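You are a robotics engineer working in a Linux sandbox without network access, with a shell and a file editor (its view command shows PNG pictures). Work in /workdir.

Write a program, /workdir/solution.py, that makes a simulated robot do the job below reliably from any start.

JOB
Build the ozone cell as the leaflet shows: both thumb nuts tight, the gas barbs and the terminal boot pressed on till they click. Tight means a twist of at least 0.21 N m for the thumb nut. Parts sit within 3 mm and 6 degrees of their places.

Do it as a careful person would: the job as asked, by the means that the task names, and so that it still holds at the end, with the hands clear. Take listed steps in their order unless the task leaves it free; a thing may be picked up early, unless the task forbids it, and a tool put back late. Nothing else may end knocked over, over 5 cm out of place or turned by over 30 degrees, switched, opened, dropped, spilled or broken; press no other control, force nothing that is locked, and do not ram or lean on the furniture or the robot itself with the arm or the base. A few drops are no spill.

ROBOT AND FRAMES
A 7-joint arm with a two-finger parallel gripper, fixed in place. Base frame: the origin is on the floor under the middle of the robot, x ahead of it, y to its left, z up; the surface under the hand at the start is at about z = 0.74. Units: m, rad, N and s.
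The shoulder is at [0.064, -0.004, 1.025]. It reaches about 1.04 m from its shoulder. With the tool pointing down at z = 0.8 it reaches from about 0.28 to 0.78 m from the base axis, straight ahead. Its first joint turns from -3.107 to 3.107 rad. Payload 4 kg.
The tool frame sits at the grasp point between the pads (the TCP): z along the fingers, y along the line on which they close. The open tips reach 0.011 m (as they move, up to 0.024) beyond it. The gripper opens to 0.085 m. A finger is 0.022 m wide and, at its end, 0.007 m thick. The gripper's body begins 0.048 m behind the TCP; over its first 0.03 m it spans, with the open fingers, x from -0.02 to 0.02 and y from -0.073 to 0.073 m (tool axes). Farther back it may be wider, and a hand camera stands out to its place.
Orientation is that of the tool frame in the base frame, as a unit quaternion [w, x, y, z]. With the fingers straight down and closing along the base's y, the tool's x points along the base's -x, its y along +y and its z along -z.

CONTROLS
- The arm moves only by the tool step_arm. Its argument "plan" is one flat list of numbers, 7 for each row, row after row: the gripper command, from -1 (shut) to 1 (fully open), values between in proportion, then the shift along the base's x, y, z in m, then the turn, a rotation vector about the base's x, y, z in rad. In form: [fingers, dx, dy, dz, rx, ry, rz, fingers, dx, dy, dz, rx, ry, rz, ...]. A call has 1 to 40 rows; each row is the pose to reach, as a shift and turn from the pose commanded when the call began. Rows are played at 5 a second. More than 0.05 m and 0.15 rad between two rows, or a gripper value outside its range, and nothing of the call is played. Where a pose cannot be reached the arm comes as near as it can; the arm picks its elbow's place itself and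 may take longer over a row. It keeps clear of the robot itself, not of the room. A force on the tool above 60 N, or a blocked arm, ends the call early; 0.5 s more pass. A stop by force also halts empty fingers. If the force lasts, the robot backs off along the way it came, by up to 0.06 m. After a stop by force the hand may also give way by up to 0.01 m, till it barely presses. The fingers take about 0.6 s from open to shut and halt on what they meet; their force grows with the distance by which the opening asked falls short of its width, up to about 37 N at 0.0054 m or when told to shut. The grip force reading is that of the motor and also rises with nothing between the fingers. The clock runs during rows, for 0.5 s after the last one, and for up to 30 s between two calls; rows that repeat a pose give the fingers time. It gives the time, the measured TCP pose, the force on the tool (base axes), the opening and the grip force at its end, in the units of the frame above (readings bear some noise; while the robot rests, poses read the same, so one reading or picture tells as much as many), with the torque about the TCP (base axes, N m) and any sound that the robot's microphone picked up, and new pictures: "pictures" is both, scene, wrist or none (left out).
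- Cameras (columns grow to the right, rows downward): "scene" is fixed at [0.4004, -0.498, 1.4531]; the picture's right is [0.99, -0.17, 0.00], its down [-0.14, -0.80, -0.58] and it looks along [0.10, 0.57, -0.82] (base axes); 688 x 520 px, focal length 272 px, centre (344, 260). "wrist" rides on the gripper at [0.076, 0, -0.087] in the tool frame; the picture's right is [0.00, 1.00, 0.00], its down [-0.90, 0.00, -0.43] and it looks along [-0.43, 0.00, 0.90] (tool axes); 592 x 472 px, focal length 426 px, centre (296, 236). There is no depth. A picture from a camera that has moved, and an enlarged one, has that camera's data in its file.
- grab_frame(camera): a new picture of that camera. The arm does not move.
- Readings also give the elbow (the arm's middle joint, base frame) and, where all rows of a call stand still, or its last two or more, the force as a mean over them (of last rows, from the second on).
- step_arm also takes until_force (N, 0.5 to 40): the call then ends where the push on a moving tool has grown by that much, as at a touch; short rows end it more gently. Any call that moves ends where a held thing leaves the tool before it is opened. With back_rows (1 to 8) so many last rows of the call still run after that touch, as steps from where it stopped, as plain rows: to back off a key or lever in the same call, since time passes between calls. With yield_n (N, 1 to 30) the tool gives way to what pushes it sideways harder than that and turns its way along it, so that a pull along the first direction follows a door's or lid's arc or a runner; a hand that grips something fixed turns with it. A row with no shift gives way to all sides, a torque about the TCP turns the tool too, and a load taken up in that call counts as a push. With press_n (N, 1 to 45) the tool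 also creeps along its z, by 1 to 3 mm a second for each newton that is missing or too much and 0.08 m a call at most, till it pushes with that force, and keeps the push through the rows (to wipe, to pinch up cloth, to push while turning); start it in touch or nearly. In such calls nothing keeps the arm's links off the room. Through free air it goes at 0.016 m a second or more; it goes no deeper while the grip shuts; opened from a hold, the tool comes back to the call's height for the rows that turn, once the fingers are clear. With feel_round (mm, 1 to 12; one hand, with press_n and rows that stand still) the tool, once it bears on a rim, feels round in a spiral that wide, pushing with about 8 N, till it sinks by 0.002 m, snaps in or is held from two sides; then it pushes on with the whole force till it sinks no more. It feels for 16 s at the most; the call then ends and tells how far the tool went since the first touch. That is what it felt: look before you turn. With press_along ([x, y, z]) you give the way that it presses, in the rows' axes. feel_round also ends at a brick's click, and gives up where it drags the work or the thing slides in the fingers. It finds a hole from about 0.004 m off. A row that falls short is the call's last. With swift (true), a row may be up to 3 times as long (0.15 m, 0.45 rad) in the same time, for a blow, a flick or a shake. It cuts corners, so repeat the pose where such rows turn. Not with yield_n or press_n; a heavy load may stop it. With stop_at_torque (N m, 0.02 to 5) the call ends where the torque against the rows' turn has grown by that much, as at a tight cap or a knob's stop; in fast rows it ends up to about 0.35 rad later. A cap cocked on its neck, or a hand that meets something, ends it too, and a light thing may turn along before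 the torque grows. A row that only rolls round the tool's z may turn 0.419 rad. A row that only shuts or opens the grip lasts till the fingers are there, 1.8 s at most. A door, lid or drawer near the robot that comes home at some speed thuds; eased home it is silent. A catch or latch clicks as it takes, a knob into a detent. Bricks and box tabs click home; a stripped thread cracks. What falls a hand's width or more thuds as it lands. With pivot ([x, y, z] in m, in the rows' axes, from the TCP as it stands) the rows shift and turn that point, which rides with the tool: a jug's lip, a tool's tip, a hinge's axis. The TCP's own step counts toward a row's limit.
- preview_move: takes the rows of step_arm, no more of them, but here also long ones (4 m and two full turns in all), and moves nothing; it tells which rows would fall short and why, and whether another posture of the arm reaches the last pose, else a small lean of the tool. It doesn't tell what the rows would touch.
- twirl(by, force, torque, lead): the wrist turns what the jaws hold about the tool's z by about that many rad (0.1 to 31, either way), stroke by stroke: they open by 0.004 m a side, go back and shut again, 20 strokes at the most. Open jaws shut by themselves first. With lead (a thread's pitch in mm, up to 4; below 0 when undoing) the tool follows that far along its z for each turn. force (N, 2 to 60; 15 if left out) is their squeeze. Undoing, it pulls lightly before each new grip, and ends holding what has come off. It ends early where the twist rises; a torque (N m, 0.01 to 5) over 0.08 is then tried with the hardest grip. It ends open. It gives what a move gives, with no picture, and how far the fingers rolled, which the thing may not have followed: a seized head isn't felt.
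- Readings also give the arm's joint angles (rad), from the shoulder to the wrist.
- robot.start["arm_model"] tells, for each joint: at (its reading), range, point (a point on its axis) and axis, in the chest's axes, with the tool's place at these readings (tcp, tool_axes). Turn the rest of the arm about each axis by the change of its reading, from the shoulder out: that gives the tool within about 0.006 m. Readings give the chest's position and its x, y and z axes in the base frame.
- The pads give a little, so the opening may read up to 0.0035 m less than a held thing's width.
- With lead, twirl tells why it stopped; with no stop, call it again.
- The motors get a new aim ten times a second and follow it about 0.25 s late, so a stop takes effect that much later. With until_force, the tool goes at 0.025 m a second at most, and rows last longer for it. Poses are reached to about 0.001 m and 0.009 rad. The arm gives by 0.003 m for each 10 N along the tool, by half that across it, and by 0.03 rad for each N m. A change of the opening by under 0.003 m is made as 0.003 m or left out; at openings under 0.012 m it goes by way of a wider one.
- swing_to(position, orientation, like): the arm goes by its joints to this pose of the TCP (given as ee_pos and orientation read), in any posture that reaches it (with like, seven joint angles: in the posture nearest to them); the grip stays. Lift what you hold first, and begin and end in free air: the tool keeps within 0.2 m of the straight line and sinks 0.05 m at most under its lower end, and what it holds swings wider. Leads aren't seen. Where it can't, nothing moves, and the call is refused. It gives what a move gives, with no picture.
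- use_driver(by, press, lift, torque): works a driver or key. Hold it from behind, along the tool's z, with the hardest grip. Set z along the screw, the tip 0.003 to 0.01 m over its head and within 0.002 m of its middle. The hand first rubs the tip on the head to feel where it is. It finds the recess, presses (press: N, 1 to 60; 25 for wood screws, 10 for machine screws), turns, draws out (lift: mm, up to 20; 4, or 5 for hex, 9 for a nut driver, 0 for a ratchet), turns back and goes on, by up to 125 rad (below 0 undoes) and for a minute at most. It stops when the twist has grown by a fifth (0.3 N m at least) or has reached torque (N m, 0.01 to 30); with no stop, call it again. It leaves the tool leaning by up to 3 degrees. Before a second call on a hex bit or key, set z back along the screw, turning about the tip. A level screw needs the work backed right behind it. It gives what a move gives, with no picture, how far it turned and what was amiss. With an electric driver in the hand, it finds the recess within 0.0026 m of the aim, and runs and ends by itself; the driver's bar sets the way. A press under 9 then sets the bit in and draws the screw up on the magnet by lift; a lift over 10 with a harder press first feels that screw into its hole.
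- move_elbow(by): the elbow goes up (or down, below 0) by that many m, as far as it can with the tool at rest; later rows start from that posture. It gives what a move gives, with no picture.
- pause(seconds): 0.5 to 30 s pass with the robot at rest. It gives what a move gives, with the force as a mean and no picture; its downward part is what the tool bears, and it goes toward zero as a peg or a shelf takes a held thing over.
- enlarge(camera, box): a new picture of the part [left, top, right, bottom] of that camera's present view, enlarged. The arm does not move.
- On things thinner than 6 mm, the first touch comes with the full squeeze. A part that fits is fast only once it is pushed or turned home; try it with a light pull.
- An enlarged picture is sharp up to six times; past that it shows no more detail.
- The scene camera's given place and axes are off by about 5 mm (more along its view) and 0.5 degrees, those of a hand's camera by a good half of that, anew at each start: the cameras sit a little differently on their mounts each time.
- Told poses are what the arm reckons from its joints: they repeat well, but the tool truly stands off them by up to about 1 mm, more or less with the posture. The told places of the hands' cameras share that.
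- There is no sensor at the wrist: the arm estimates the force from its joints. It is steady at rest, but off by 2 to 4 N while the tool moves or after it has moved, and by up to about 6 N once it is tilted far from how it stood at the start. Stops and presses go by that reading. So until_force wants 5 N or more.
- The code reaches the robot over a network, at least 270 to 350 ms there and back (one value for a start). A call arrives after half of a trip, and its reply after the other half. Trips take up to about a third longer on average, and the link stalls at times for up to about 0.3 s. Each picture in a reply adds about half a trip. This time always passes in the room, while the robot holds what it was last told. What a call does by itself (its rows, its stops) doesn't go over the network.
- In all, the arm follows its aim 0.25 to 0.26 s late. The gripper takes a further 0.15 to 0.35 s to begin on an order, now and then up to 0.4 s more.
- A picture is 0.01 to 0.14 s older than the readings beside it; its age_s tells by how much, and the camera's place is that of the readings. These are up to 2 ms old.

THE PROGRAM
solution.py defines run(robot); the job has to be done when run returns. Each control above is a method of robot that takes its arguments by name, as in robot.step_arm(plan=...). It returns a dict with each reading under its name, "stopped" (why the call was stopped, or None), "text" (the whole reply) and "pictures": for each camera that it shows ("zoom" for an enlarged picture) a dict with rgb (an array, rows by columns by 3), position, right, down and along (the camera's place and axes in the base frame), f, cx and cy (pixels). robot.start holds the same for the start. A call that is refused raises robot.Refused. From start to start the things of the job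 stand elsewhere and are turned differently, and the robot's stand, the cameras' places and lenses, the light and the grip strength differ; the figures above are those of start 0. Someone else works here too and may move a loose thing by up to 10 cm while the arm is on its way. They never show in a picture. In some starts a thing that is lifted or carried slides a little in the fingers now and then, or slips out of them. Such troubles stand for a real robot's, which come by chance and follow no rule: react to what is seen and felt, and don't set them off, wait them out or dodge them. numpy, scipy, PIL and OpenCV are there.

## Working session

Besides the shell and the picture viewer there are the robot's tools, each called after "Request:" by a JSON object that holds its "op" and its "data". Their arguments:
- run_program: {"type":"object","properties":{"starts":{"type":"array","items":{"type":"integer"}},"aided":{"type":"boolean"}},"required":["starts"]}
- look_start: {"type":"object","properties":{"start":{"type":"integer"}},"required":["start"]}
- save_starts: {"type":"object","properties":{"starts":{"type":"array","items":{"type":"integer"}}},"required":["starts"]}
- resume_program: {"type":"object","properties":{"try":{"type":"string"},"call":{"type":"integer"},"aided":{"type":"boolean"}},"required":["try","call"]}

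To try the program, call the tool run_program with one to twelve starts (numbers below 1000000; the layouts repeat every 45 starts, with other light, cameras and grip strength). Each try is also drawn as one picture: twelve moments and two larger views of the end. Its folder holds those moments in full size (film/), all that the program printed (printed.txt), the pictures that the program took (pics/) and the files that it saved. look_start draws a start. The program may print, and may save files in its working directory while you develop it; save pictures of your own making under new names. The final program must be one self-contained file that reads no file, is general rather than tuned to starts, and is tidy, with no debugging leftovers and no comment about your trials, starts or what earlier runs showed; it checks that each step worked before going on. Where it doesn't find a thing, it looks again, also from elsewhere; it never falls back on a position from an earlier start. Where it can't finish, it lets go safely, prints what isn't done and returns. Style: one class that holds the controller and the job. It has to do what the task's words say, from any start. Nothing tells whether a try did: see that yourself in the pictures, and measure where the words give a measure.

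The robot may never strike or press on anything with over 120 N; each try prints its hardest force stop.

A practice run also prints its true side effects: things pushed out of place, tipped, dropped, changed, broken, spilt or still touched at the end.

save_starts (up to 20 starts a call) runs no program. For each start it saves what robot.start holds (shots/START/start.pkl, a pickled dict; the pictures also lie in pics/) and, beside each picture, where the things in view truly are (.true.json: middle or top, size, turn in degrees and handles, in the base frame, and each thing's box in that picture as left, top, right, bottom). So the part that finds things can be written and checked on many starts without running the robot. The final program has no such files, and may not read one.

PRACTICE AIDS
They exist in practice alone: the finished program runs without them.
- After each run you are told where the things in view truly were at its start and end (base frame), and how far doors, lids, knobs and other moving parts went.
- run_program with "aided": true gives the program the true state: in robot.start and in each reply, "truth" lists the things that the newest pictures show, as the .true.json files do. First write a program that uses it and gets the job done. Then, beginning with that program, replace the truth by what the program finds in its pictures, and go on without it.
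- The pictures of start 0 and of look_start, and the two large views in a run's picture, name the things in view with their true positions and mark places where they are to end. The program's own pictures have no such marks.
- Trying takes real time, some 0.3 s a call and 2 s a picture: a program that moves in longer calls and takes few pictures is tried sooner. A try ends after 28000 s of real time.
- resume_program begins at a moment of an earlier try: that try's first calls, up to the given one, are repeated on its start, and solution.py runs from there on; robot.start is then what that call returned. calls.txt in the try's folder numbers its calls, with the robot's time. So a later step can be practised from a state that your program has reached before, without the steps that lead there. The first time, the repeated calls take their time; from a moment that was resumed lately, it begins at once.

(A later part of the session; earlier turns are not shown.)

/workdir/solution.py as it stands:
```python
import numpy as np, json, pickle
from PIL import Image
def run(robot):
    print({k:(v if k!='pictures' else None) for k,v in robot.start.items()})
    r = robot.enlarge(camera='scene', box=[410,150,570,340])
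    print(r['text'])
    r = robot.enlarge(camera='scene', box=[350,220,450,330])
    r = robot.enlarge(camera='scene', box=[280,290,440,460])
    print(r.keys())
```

View /tmp/m0.png

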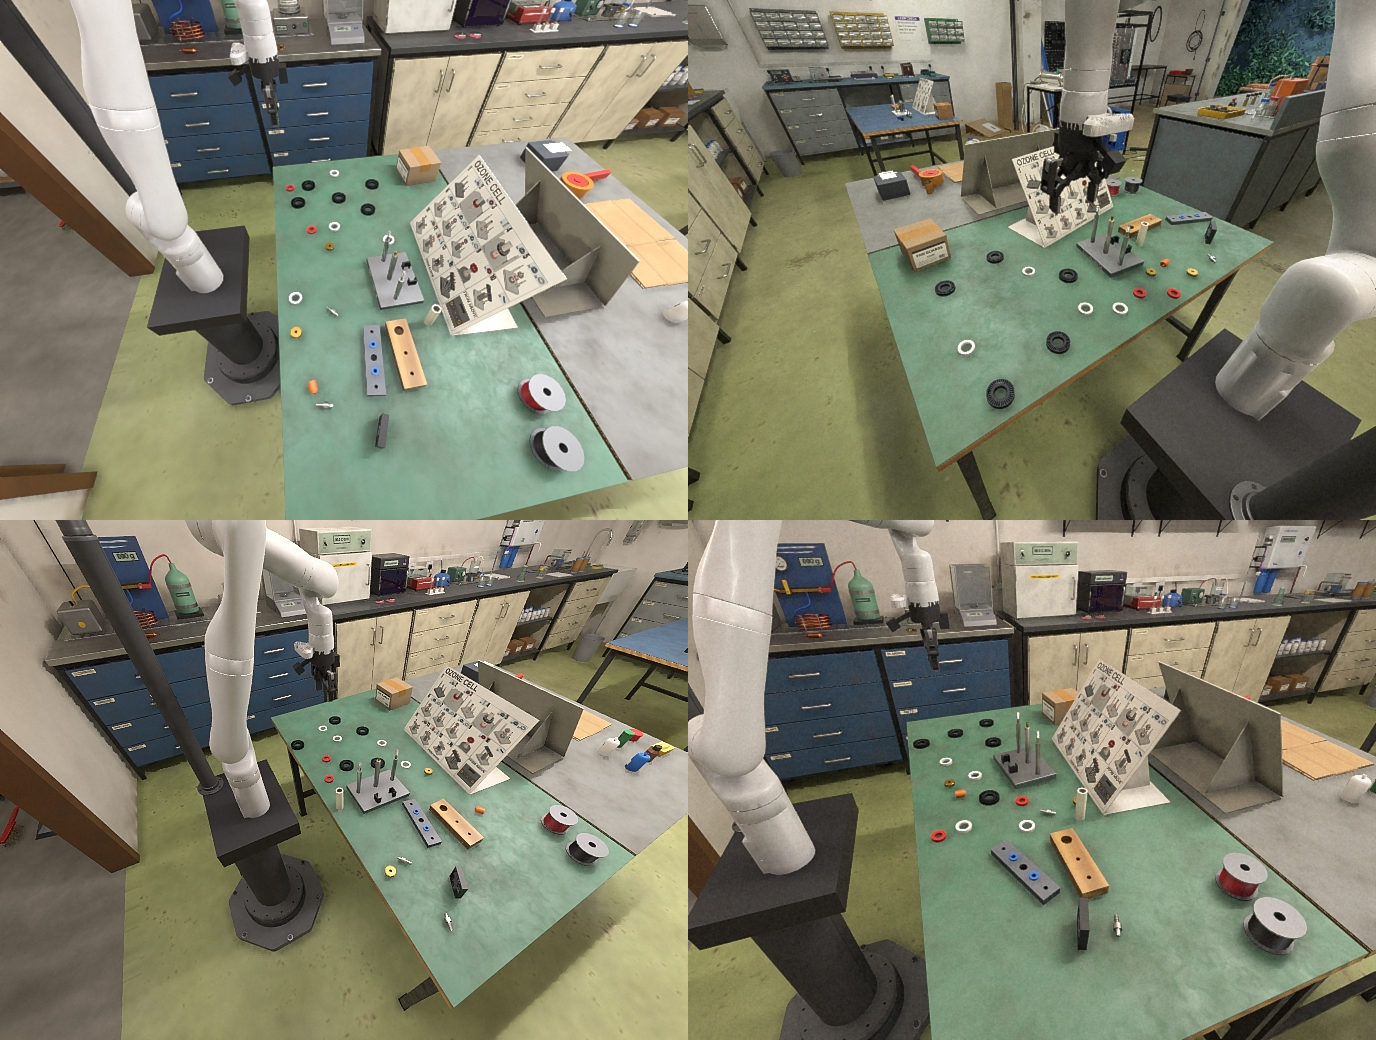

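View /tmp/m1.png

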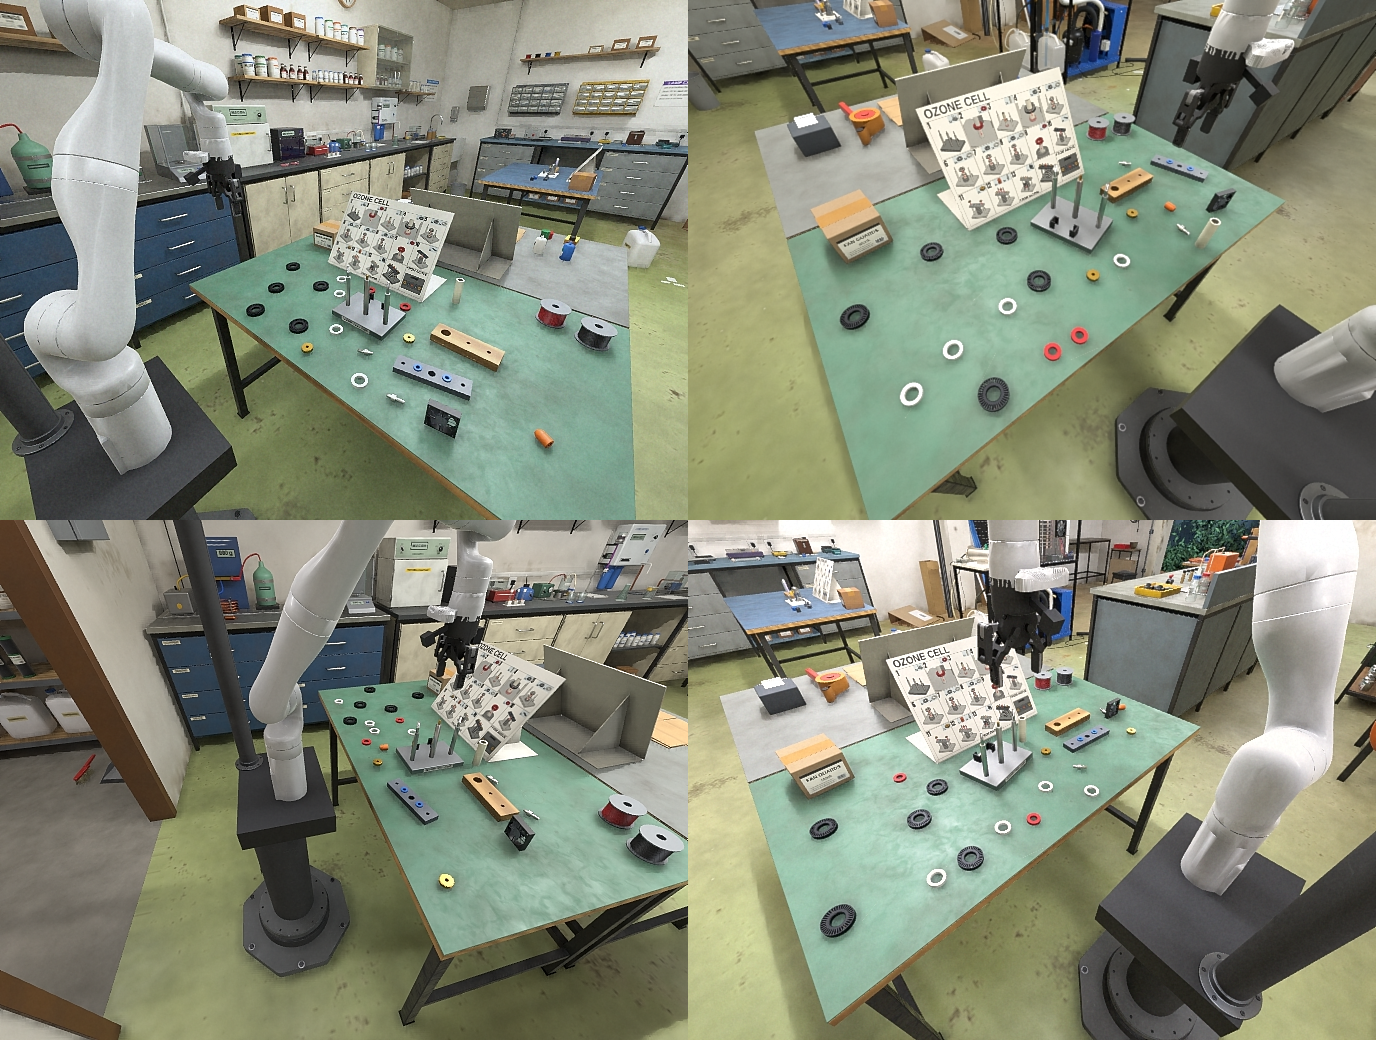

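View /tmp/m2.png

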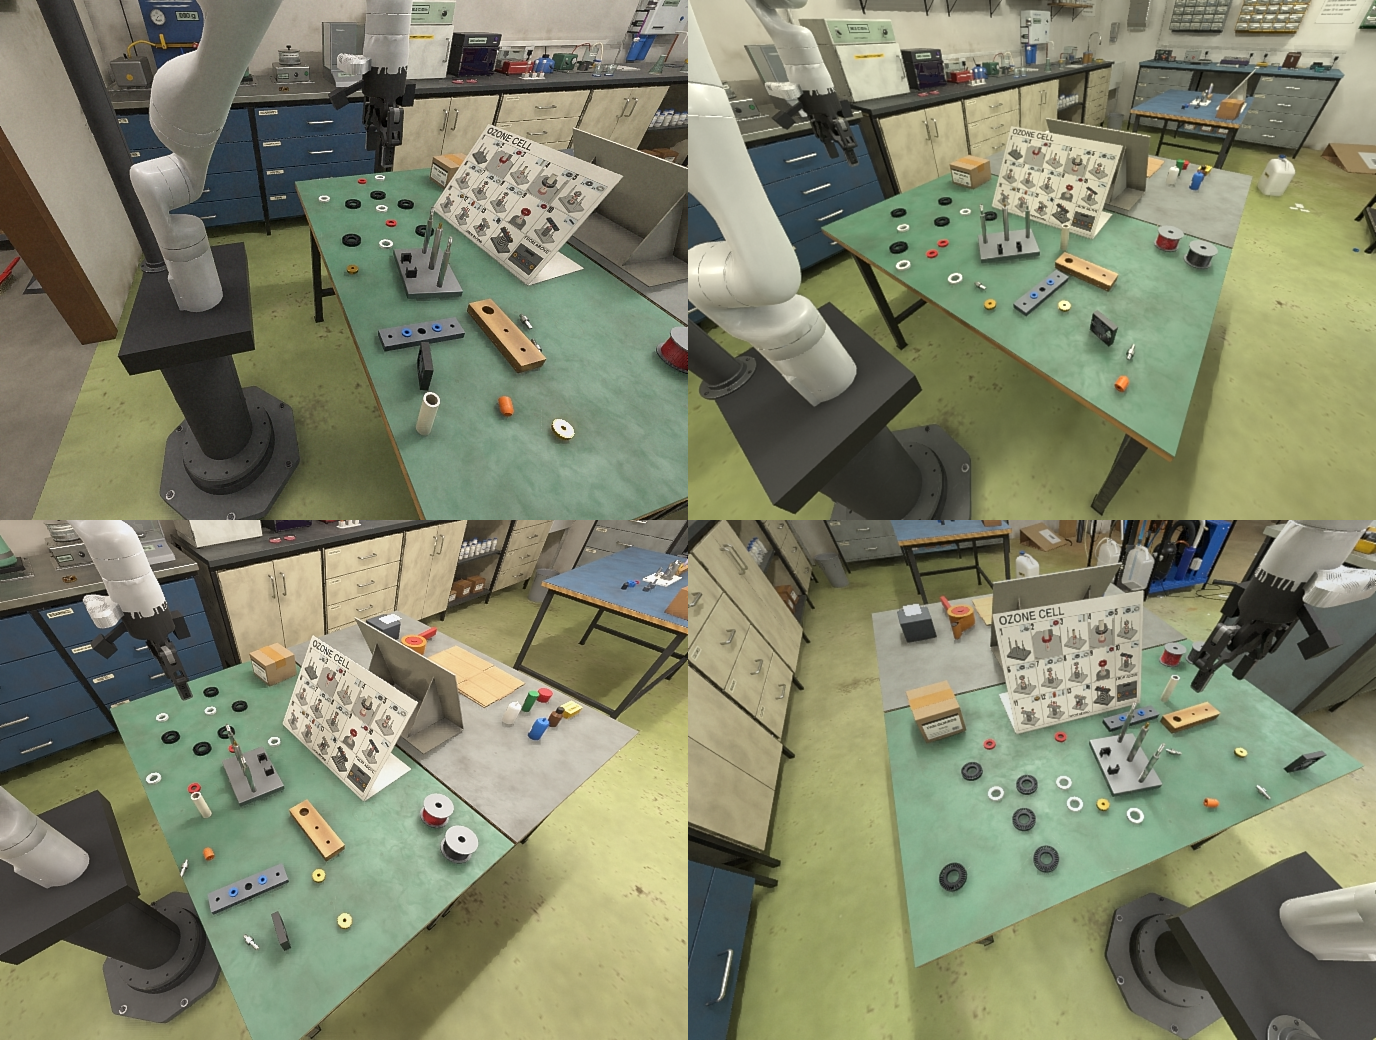

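View /tmp/m3.png

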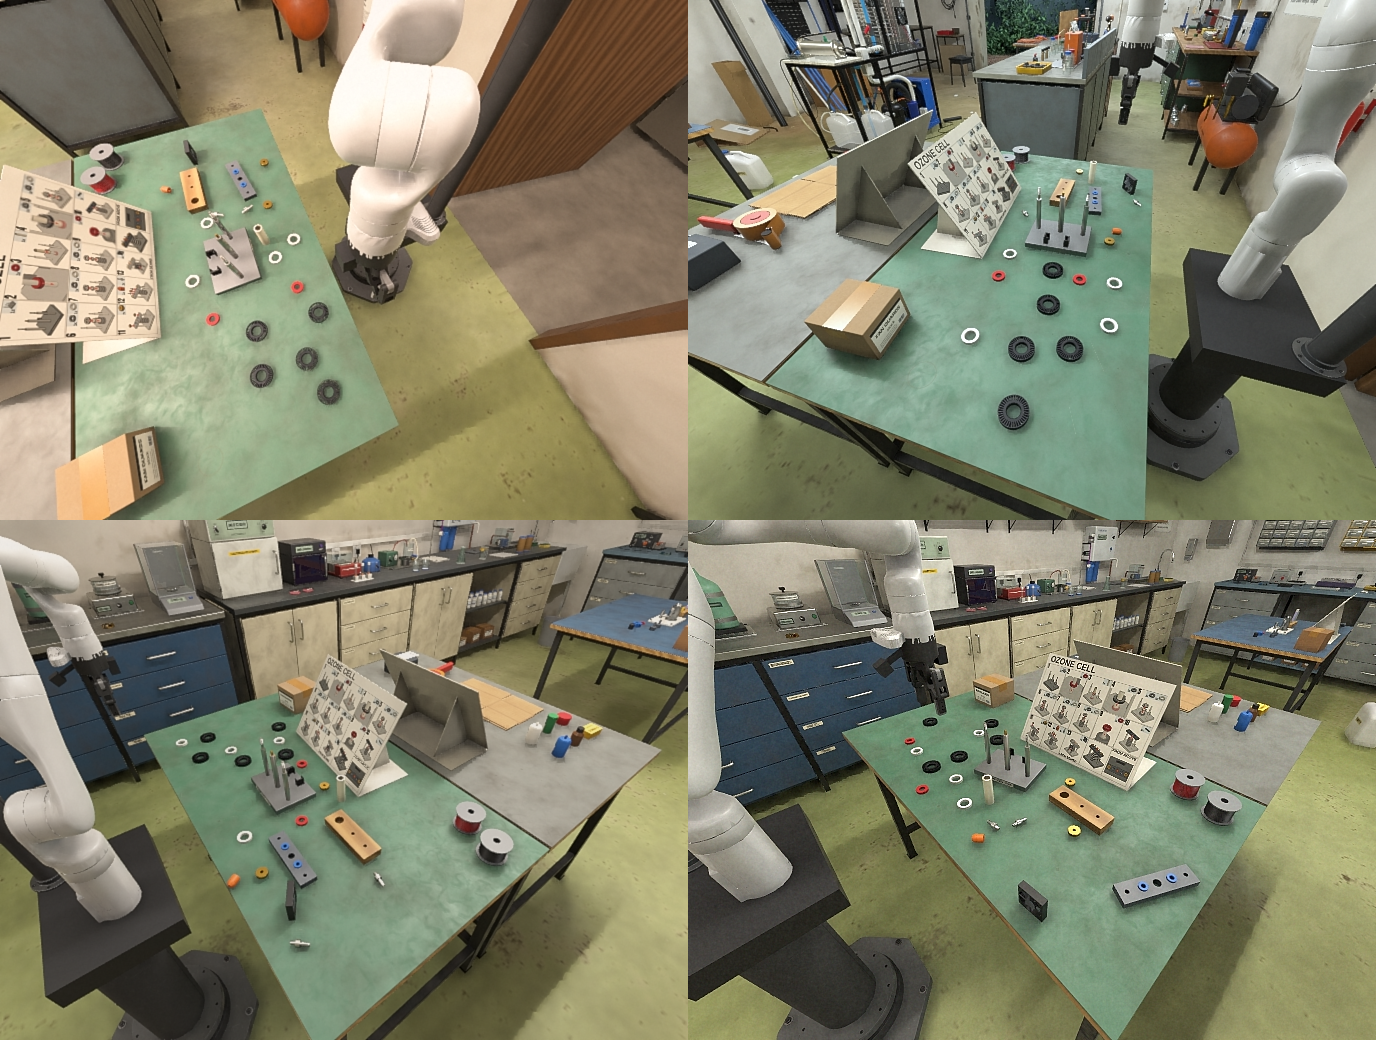

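View /tmp/m4.png

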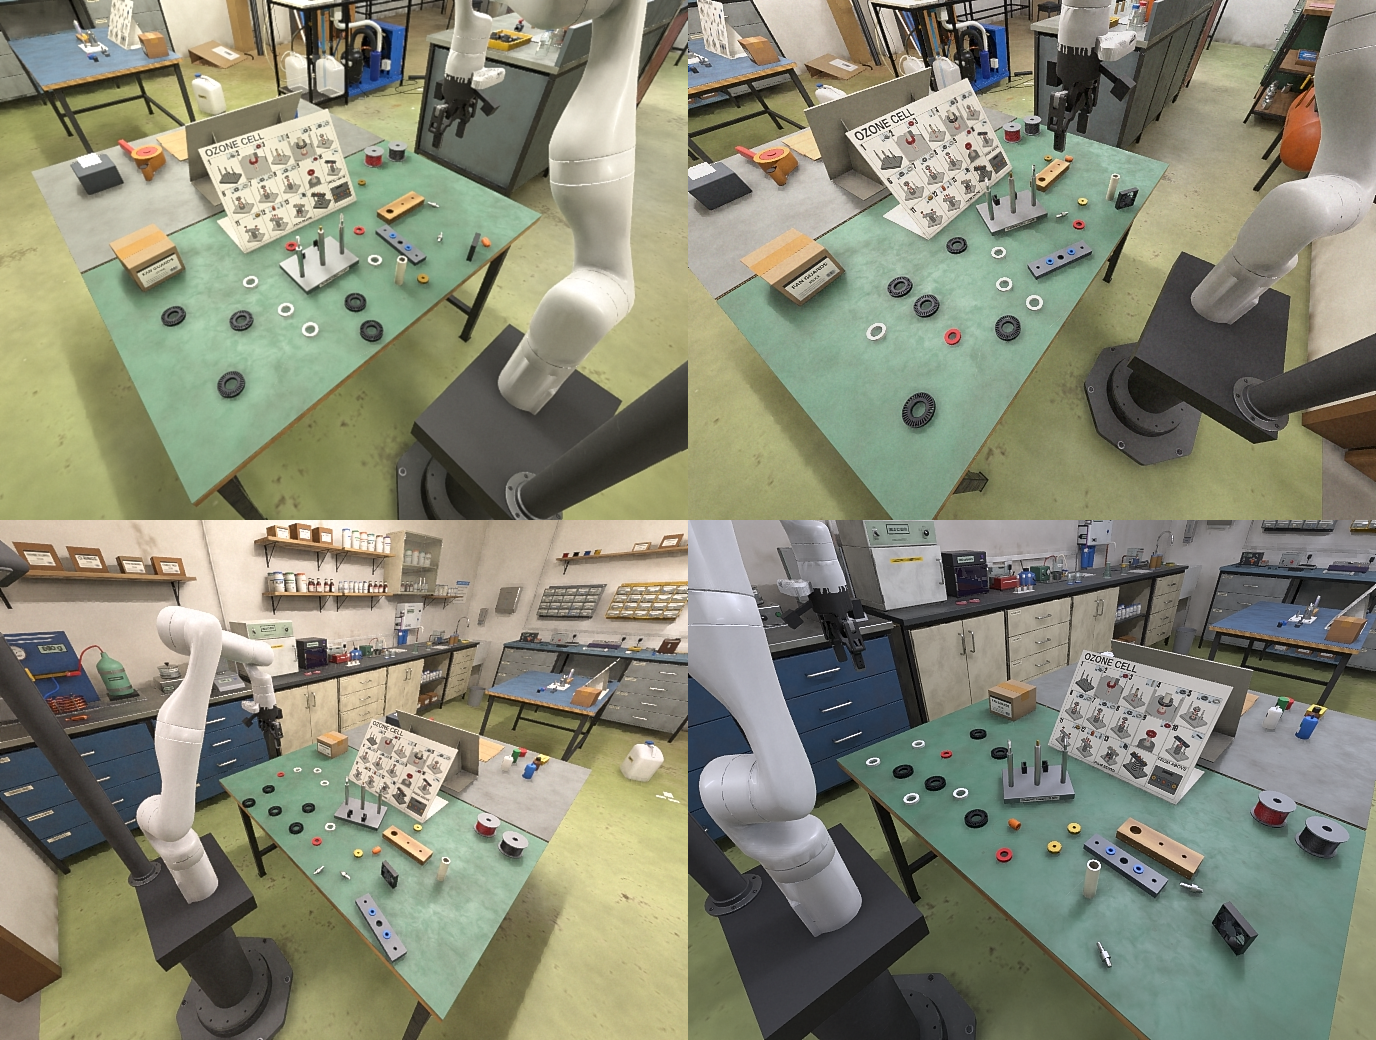

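```bash
mkdir -p /workdir/dev; cd /workdir; cat > dev/lib0.py <<'EOF'
import numpy as np
from scipy.spatial.transform import Rotation as Rot
def qR(q): return Rot.from_quat([q[1],q[2],q[3],q[0]]).as_matrix()
DOWN=np.diag([-1.,1,-1])
def Rz(a): return Rot.from_rotvec([0,0,a]).as_matrix()
def Ry(a): return Rot.from_rotvec([0,a,0]).as_matrix()
def Rx(a): return Rot.from_rotvec([a,0,0]).as_matrix()
class A:
    def __init__(s,robot):
        s.robot=robot; s.r=robot.start; s.p=np.array(s.r['ee_pos']); s.R=qR(s.r['orientation']); s.g=1
    def go(s,p,R=None,g=None,step=0.04,**k):
        R=s.R if R is None else R
        g=s.g if g is None else g
        d=np.array(p)-s.p; rv=Rot.from_matrix(R@s.R.T).as_rotvec()
        n=max(1,int(np.ceil(max(np.linalg.norm(d)/step,np.linalg.norm(rv)/0.13))))
        plan=[]
        for i in range(1,n+1): plan+= [g,*(d*i/n),*(rv*i/n)]
        plan+=[g,*d,*rv]
        s.r=s.robot.step_arm(plan=[float(x) for x in plan],**k); s.p=np.array(p,float); s.R=R; s.g=g
        return s.r
EOF
cat dev/lib0.py > solution.py; cat >> solution.py <<'EOF'
def run(robot):
    a=A(robot)
    r=a.go([0.60,-0.06,1.10],Ry(-0.6)@DOWN,pictures='both')
    print(r['text']); print({k:v for k,v in r.items() if k not in('pictures','text','truth')})
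    W,H=592,472
    for j in range(3):
        for i in range(3):
            l=40+i*170; t=10+j*130
            robot.enlarge(camera='wrist',box=[l,t,l+190,t+150])
EOF
```

```text
(no output)
```

Request:
{"op": "run_program", "data": {"starts": [0]}}

```text
start 0: the program ran to its end; ended at 9 s after 10 calls; force stops 0; side effects: none; picture: runs/003_start0/film.png
truly, at the start (base frame, m): cell base middle [0.624, -0.1, 0.819], turned -90.0 degrees; tube seal middle [0.398, 0.15, 0.744], turned 107.0 degrees; tube seal middle [0.336, 0.389, 0.744], turned -118.0 degrees; ceramic tube middle [0.685, -0.246, 0.782], turned 139.0 degrees; cooling disc middle [0.409, 0.392, 0.745], turned 178.0 degrees; cell spacer middle [0.479, 0.152, 0.744], turned 131.0 degrees; cooling disc middle [0.361, 0.298, 0.745], turned 86.0 degrees; cell spacer middle [0.323, -0.111, 0.744], turned -146.0 degrees; cooling disc middle [0.518, 0.298, 0.745], turned 129.0 degrees; cell spacer middle [0.653, 0.06, 0.744], turned -62.0 degrees; cooling disc middle [0.665, 0.356, 0.745], turned -86.0 degrees; cell spacer middle [0.525, 0.453, 0.744], turned -1.0 degrees; cooling disc middle [0.616, 0.216, 0.745], turned 106.0 degrees; cell head middle [0.509, -0.32, 0.75], turned -99.0 degrees; cell fan middle [0.487, -0.478, 0.77], turned -114.0 degrees; thumb nut middle [0.45, 0.061, 0.747], turned 22.0 degrees
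truly, at the end (base frame, m): cell base middle [0.624, -0.1, 0.819], turned -90.0 degrees; tube seal middle [0.398, 0.15, 0.744], turned 107.0 degrees; tube seal middle [0.336, 0.389, 0.744], turned -118.0 degrees; ceramic tube middle [0.685, -0.246, 0.782], turned 139.0 degrees; cooling disc middle [0.409, 0.392, 0.745], turned 178.0 degrees; cell spacer middle [0.479, 0.152, 0.744], turned 131.0 degrees; cooling disc middle [0.361, 0.298, 0.745], turned 86.0 degrees; cell spacer middle [0.323, -0.111, 0.744], turned -146.0 degrees; cooling disc middle [0.518, 0.298, 0.745], turned 129.0 degrees; cell spacer middle [0.653, 0.06, 0.744], turned -62.0 degrees; cooling disc middle [0.665, 0.356, 0.745], turned -86.0 degrees; cell spacer middle [0.525, 0.453, 0.744], turned -1.0 degrees; cooling disc middle [0.616, 0.216, 0.745], turned 106.0 degrees; cell head middle [0.509, -0.32, 0.75], turned -99.0 degrees; cell fan middle [0.487, -0.478, 0.77], turned -114.0 degrees; thumb nut middle [0.45, 0.061, 0.747], turned 22.0 degrees
clock: 4.3
ee_pos: [0.6003, -0.0608, 1.0999]
orientation: [0.296, 0.0, 0.955, 0.001]
ft_force: [0.2, -2.4, -0.3]
moment: [0.44, -0.03, 0.16]
gripper_width: 0.0852
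grip_force: 0.1
joint angles: [-0.867, 0.26, -0.883, 1.662, 0.248, 0.717, 3.068]
elbow: [0.121, -0.084, 1.4331]
joints allow a turn about the tool's z of: [6.283, -0.698]
chest position: [0.0001, -0.0001, 1.0248]
chest axes: [[1.0, 0.0, 0.0], [0.0, 1.0, 0.0], [0.0, 0.0, 1.0]]
{'stopped': None, 'clock': 4.3, 'ee_pos': [0.6003, -0.0608, 1.0999], 'orientation': [0.296, 0.0, 0.955, 0.001], 'ft_force': [0.2, -2.4, -0.3], 'moment': [0.44, -0.03, 0.16], 'gripper_width': 0.0852, 'grip_force': 0.1, 'joint angles': [-0.867, 0.26, -0.883, 1.662, 0.248, 0.717, 3.068], 'elbow': [0.121, -0.084, 1.4331], "joints allow a turn about the tool's z of": [6.283, -0.698], 'chest position': [0.0001, -0.0001, 1.0248], 'chest axes': [[1.0, 0.0, 0.0], [0.0, 1.0, 0.0], [0.0, 0.0, 1.0]]}
```

```bash
cd /workdir; ls runs/003_start0/pics | grep png | tr '\n' ' '; cat runs/003_start0/pics/002_zoom.json; python3 - <<'EOF'
from PIL import Image
import json, numpy as np, cv2
d='runs/003_start0/pics/'
# mosaic of the zooms in the wrist picture's coordinates
S=3.1
w=json.load(open(d+'001_wrist.json'))
can=np.zeros((int(472*S),int(592*S),3),np.uint8)
for k in range(2,11):
    z=json.load(open(d+f'{k:03d}_zoom.json')); im=np.array(Image.open(d+f'{k:03d}_zoom.png').convert('RGB'))
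    s=w['f']*S/z['f']
    M=np.array([[s,0,w['cx']*S-s*z['cx']],[0,s,w['cy']*S-s*z['cy']]])
    o=cv2.warpAffine(im,M,can.shape[1::-1],flags=cv2.INTER_CUBIC); m=cv2.warpAffine(np.ones(im.shape[:2],np.uint8),M,can.shape[1::-1],flags=cv2.INTER_NEAREST)
    m=cv2.erode(m,np.ones((5,5)))>0
    can[m]=o[m]
Image.fromarray(can[::-1,::-1]).save('/tmp/leaf.png')
EOF
```

```text
000_scene.png 000_wrist.png 001_scene.png 001_wrist.png 002_zoom.png 003_zoom.png 004_zoom.png 005_zoom.png 006_zoom.png 007_zoom.png 008_zoom.png 009_zoom.png 010_zoom.png {"position": [0.4891, -0.0607, 1.1293], "right": [-0.0023, 1.0, 0.0008], "down": [0.5018, 0.0005, 0.865], "along": [0.865, 0.0024, -0.5018], "f": 1328.1, "cx": 797.6, "cy": 706.5, "age_s": 0.052}
```

View /tmp/leaf.png

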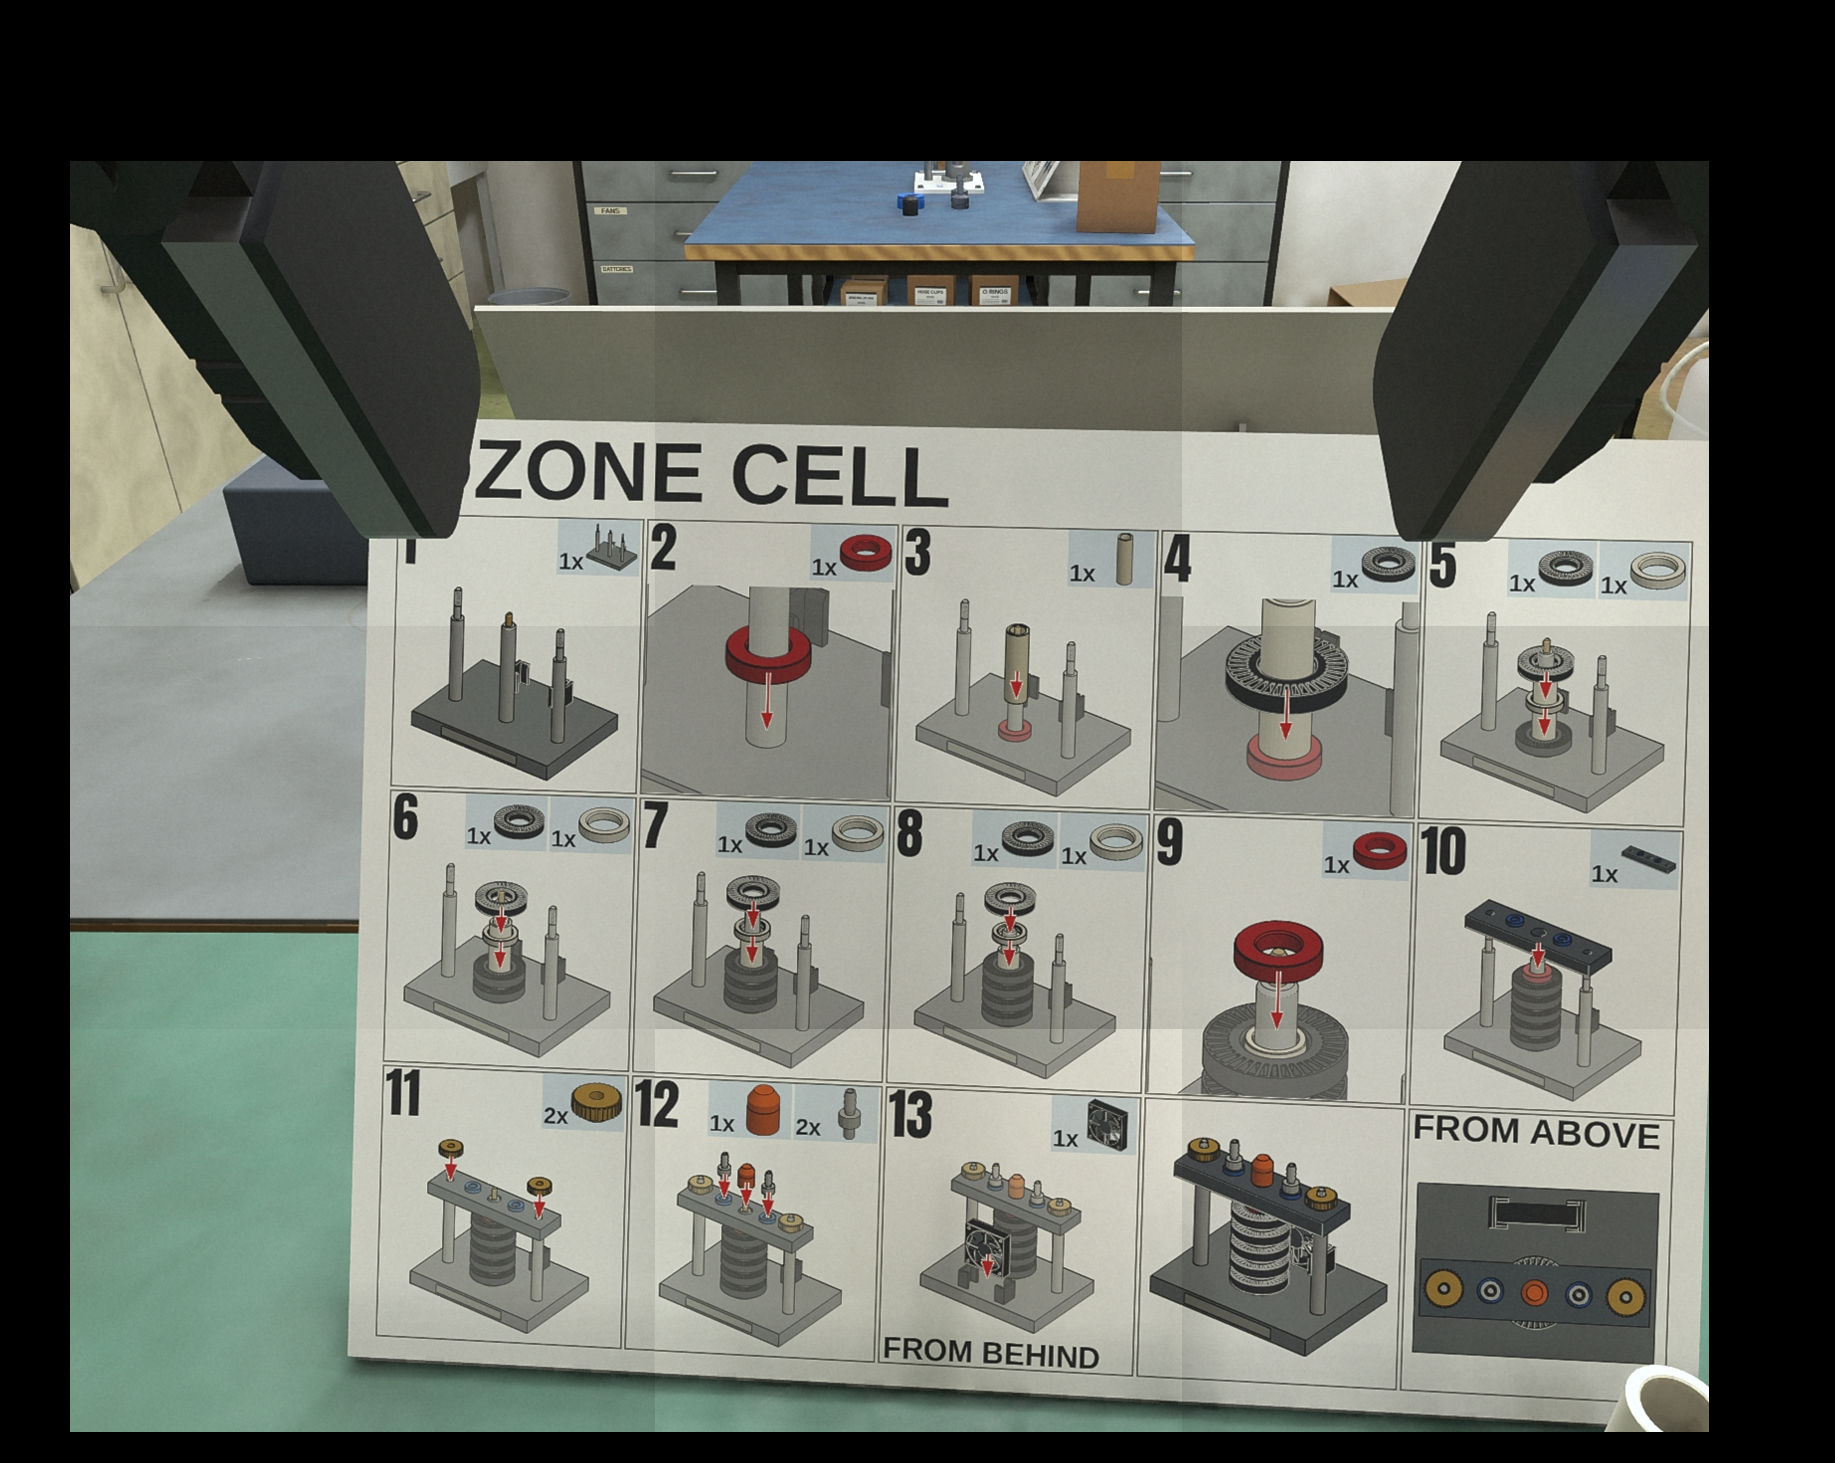

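```bash
cd /workdir; cat >> dev/lib0.py <<'EOF'
def proj(pic,P):
    d=np.asarray(P,float)-np.array(pic['position'])
    z=d@np.array(pic['along'])
    return np.stack([pic['cx']+pic['f']*(d@np.array(pic['right']))/z, pic['cy']+pic['f']*(d@np.array(pic['down']))/z],-1)
def back(pic,uv,z):
    uv=np.asarray(uv,float)
    d=np.array(pic['along'])+((uv[...,:1]-pic['cx'])*np.array(pic['right'])+(uv[...,1:]-pic['cy'])*np.array(pic['down']))/pic['f']
    o=np.array(pic['position'])
    return o+d*((z-o[2])/d[...,2:])
def zoom(robot,pic,P,half,cam='wrist'):
    u,v=proj(pic,P); d=(np.array(P)-pic['position'])@np.array(pic['along']); h=half*pic['f']/d
    H,W=pic['rgb'].shape[:2]; w=h*W/H
    box=[int(max(0,u-w)),int(max(0,v-h)),int(min(W,u+w)),int(min(H,v+h))]
    return robot.enlarge(camera=cam,box=box)['pictures']['zoom']
CAM=np.array([0.076,0,-0.087]); AL=np.array([-0.43,0,0.903])
def view(a,P,dist,yaw,pitch):
    "camera looks at P from dist; pitch = angle of the view from the vertical, looking along yaw"
    R=Rz(yaw)@Ry(-(pitch-0.4445))@DOWN
    c=np.array(P)-R@AL*dist
    return a.go(c-R@CAM,R,pictures='wrist')['pictures']['wrist']
EOF
cat dev/lib0.py > solution.py; cat >> solution.py <<'EOF'
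def run(robot):
    a=A(robot)
    sc=robot.start['pictures']['scene']
    P={k:back(sc,v,z) for k,(v,z) in dict(barb1=((333,312),.747),nut2=((295,332),.75),boot=((313,386),.75),barb2=((324,405),.747),block=((405,355),.76)).items()}
    print(P)
    r=a.go([0.60,-0.06,1.10],Ry(-0.6)@DOWN,pictures='wrist')
    for u,v in ((345,95),(268,85),(185,75)):
        robot.enlarge(camera='wrist',box=[u-49,v-42,u+49,v+42])
    # base from above and from the side
    B=[0.624,-0.1,0.76]
    p=view(a,B,0.36,0,0.0); print(a.r['ee_pos']); zoom(robot,p,B,0.09)
    a.go(a.p+[-0.1,0,0.05])
    p=view(a,[0.624,-0.1,0.82],0.30,0,1.0); print(a.r['ee_pos']); zoom(robot,p,[0.624,-0.1,0.83],0.09)
    zoom(robot,p,[0.61,-0.1,0.88],0.03); zoom(robot,p,[0.61,-0.17,0.88],0.03)
    a.go(a.p+[0,0,0.15])
    for k,Q,h in (('block',P['block'],0.08),('head',[0.509,-0.32,0.755],0.08),('boot',P['boot'],0.025),('barb2',P['barb2'],0.025),('nut2',P['nut2'],0.025)):
        p=view(a,Q,0.25,-0.6,0.1); print(k,a.r['ee_pos']); zoom(robot,p,Q,h)
    a.go(a.p+[0,0,0.1])
    F=[0.487,-0.478,0.77]
    p=view(a,F,0.25,np.radians(-24),0.9); print(a.r['ee_pos']); zoom(robot,p,F,0.04)
    a.go(a.p+[0,0,0.1])
    p=view(a,F,0.25,np.radians(-24),-0.6); print(a.r['ee_pos']); zoom(robot,p,F,0.04)
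EOF
```

```text
(no output)
```

Request:
{"op": "run_program", "data": {"starts": [0], "aided": true}}

```text
start 0: the program ran to its end; ended at 41 s after 28 calls; force stops 0; side effects: none; picture: runs/004_start0/film.png
truly, at the start (base frame, m): cell base middle [0.624, -0.1, 0.819], turned -90.0 degrees; tube seal middle [0.398, 0.15, 0.744], turned 107.0 degrees; tube seal middle [0.336, 0.389, 0.744], turned -118.0 degrees; ceramic tube middle [0.685, -0.246, 0.782], turned 139.0 degrees; cooling disc middle [0.409, 0.392, 0.745], turned 178.0 degrees; cell spacer middle [0.479, 0.152, 0.744], turned 131.0 degrees; cooling disc middle [0.361, 0.298, 0.745], turned 86.0 degrees; cell spacer middle [0.323, -0.111, 0.744], turned -146.0 degrees; cooling disc middle [0.518, 0.298, 0.745], turned 129.0 degrees; cell spacer middle [0.653, 0.06, 0.744], turned -62.0 degrees; cooling disc middle [0.665, 0.356, 0.745], turned -86.0 degrees; cell spacer middle [0.525, 0.453, 0.744], turned -1.0 degrees; cooling disc middle [0.616, 0.216, 0.745], turned 106.0 degrees; cell head middle [0.509, -0.32, 0.75], turned -99.0 degrees; cell fan middle [0.487, -0.478, 0.77], turned -114.0 degrees; thumb nut middle [0.45, 0.061, 0.747], turned 22.0 degrees
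truly, at the end (base frame, m): cell base middle [0.624, -0.1, 0.819], turned -90.0 degrees; tube seal middle [0.398, 0.15, 0.744], turned 107.0 degrees; tube seal middle [0.336, 0.389, 0.744], turned -118.0 degrees; cooling disc middle [0.409, 0.392, 0.745], turned 178.0 degrees; cell spacer middle [0.479, 0.152, 0.744], turned 131.0 degrees; cooling disc middle [0.361, 0.298, 0.745], turned 86.0 degrees; cell spacer middle [0.323, -0.111, 0.744], turned -146.0 degrees; cooling disc middle [0.518, 0.298, 0.745], turned 129.0 degrees; cell spacer middle [0.653, 0.06, 0.744], turned -62.0 degrees; cooling disc middle [0.665, 0.356, 0.745], turned -86.0 degrees; cell spacer middle [0.525, 0.453, 0.744], turned -1.0 degrees; cooling disc middle [0.616, 0.216, 0.745], turned 106.0 degrees; cell head middle [0.509, -0.32, 0.75], turned -99.0 degrees; cell fan middle [0.487, -0.478, 0.77], turned -114.0 degrees; thumb nut middle [0.45, 0.061, 0.747], turned 22.0 degrees; gas barb middle [0.424, -0.172, 0.748], turned 129.0 degrees
{'barb1': array([ 0.42515974, -0.17602676,  0.747     ]), 'nut2': array([ 0.31650281, -0.21699642,  0.75      ]), 'boot': array([ 0.34968866, -0.35780081,  0.75      ]), 'barb2': array([ 0.37020662, -0.40193344,  0.747     ]), 'block': array([ 0.58521303, -0.32795478,  0.76      ])}
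[0.6408, -0.0899, 1.0284]
[0.4677, -0.0899, 0.9685]
block [0.5852, -0.3286, 0.9201]
head [0.5083, -0.3198, 0.9159]
boot [0.3492, -0.358, 0.9112]
barb2 [0.3695, -0.4017, 0.9078]
nut2 [0.3162, -0.2165, 0.9114]
[0.3908, -0.4317, 0.9005]
[0.4766, -0.4702, 0.9455]
```

```bash
cd /workdir; ls runs/004_start0/pics | grep png | tr '\n' ' '; cat > dev/mont.py <<'EOF'
import sys, numpy as np
from PIL import Image, ImageDraw
def mont(files,out,cols=3,w=None,flip=False):
    ims=[f if isinstance(f,Image.Image) else Image.fromarray(f) if isinstance(f,np.ndarray) else Image.open(f).convert('RGB') for f in files]
    if flip: ims=[i.rotate(180) for i in ims]
    if w: ims=[i.resize((w,int(i.height*w/i.width)),Image.LANCZOS) for i in ims]
    W=max(i.width for i in ims); H=max(i.height for i in ims)
    rows=(len(ims)+cols-1)//cols
    c=Image.new('RGB',(W*cols,H*rows))
    for k,i in enumerate(ims):
        c.paste(i,(k%cols*W,k//cols*H))
        if isinstance(files[k],str): ImageDraw.Draw(c).text((k%cols*W+3,k//cols*H+3),files[k].split('/')[-1][:-4],fill=(255,255,0))
    c.save(out)
if __name__=='__main__':
    a=sys.argv[1:]; mont(a[3:],a[0],int(a[1]),abs(int(a[2])) or None,a[2].startswith('-'))
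EOF
cd runs/004_start0/pics; Z=($(ls *zoom.png)); python3 /workdir/dev/mont.py /tmp/a.png 3 -500 ${Z[@]:0:3}; python3 /workdir/dev/mont.py /tmp/b.png 2 -592 ${Z[@]:3:4};  python3 /workdir/dev/mont.py /tmp/c.png 3 -500 ${Z[@]:7:7}
```

```text
000_scene.png 000_wrist.png 001_wrist.png 002_zoom.png 003_zoom.png 005_zoom.png 006_wrist.png 007_zoom.png 010_wrist.png 011_zoom.png 012_zoom.png 013_zoom.png 016_wrist.png 017_zoom.png 018_wrist.png 020_zoom.png 021_wrist.png 022_zoom.png 023_wrist.png 024_zoom.png 026_wrist.png 027_zoom.png 029_wrist.png 031_zoom.png 033_wrist.png 034_zoom.png 
```

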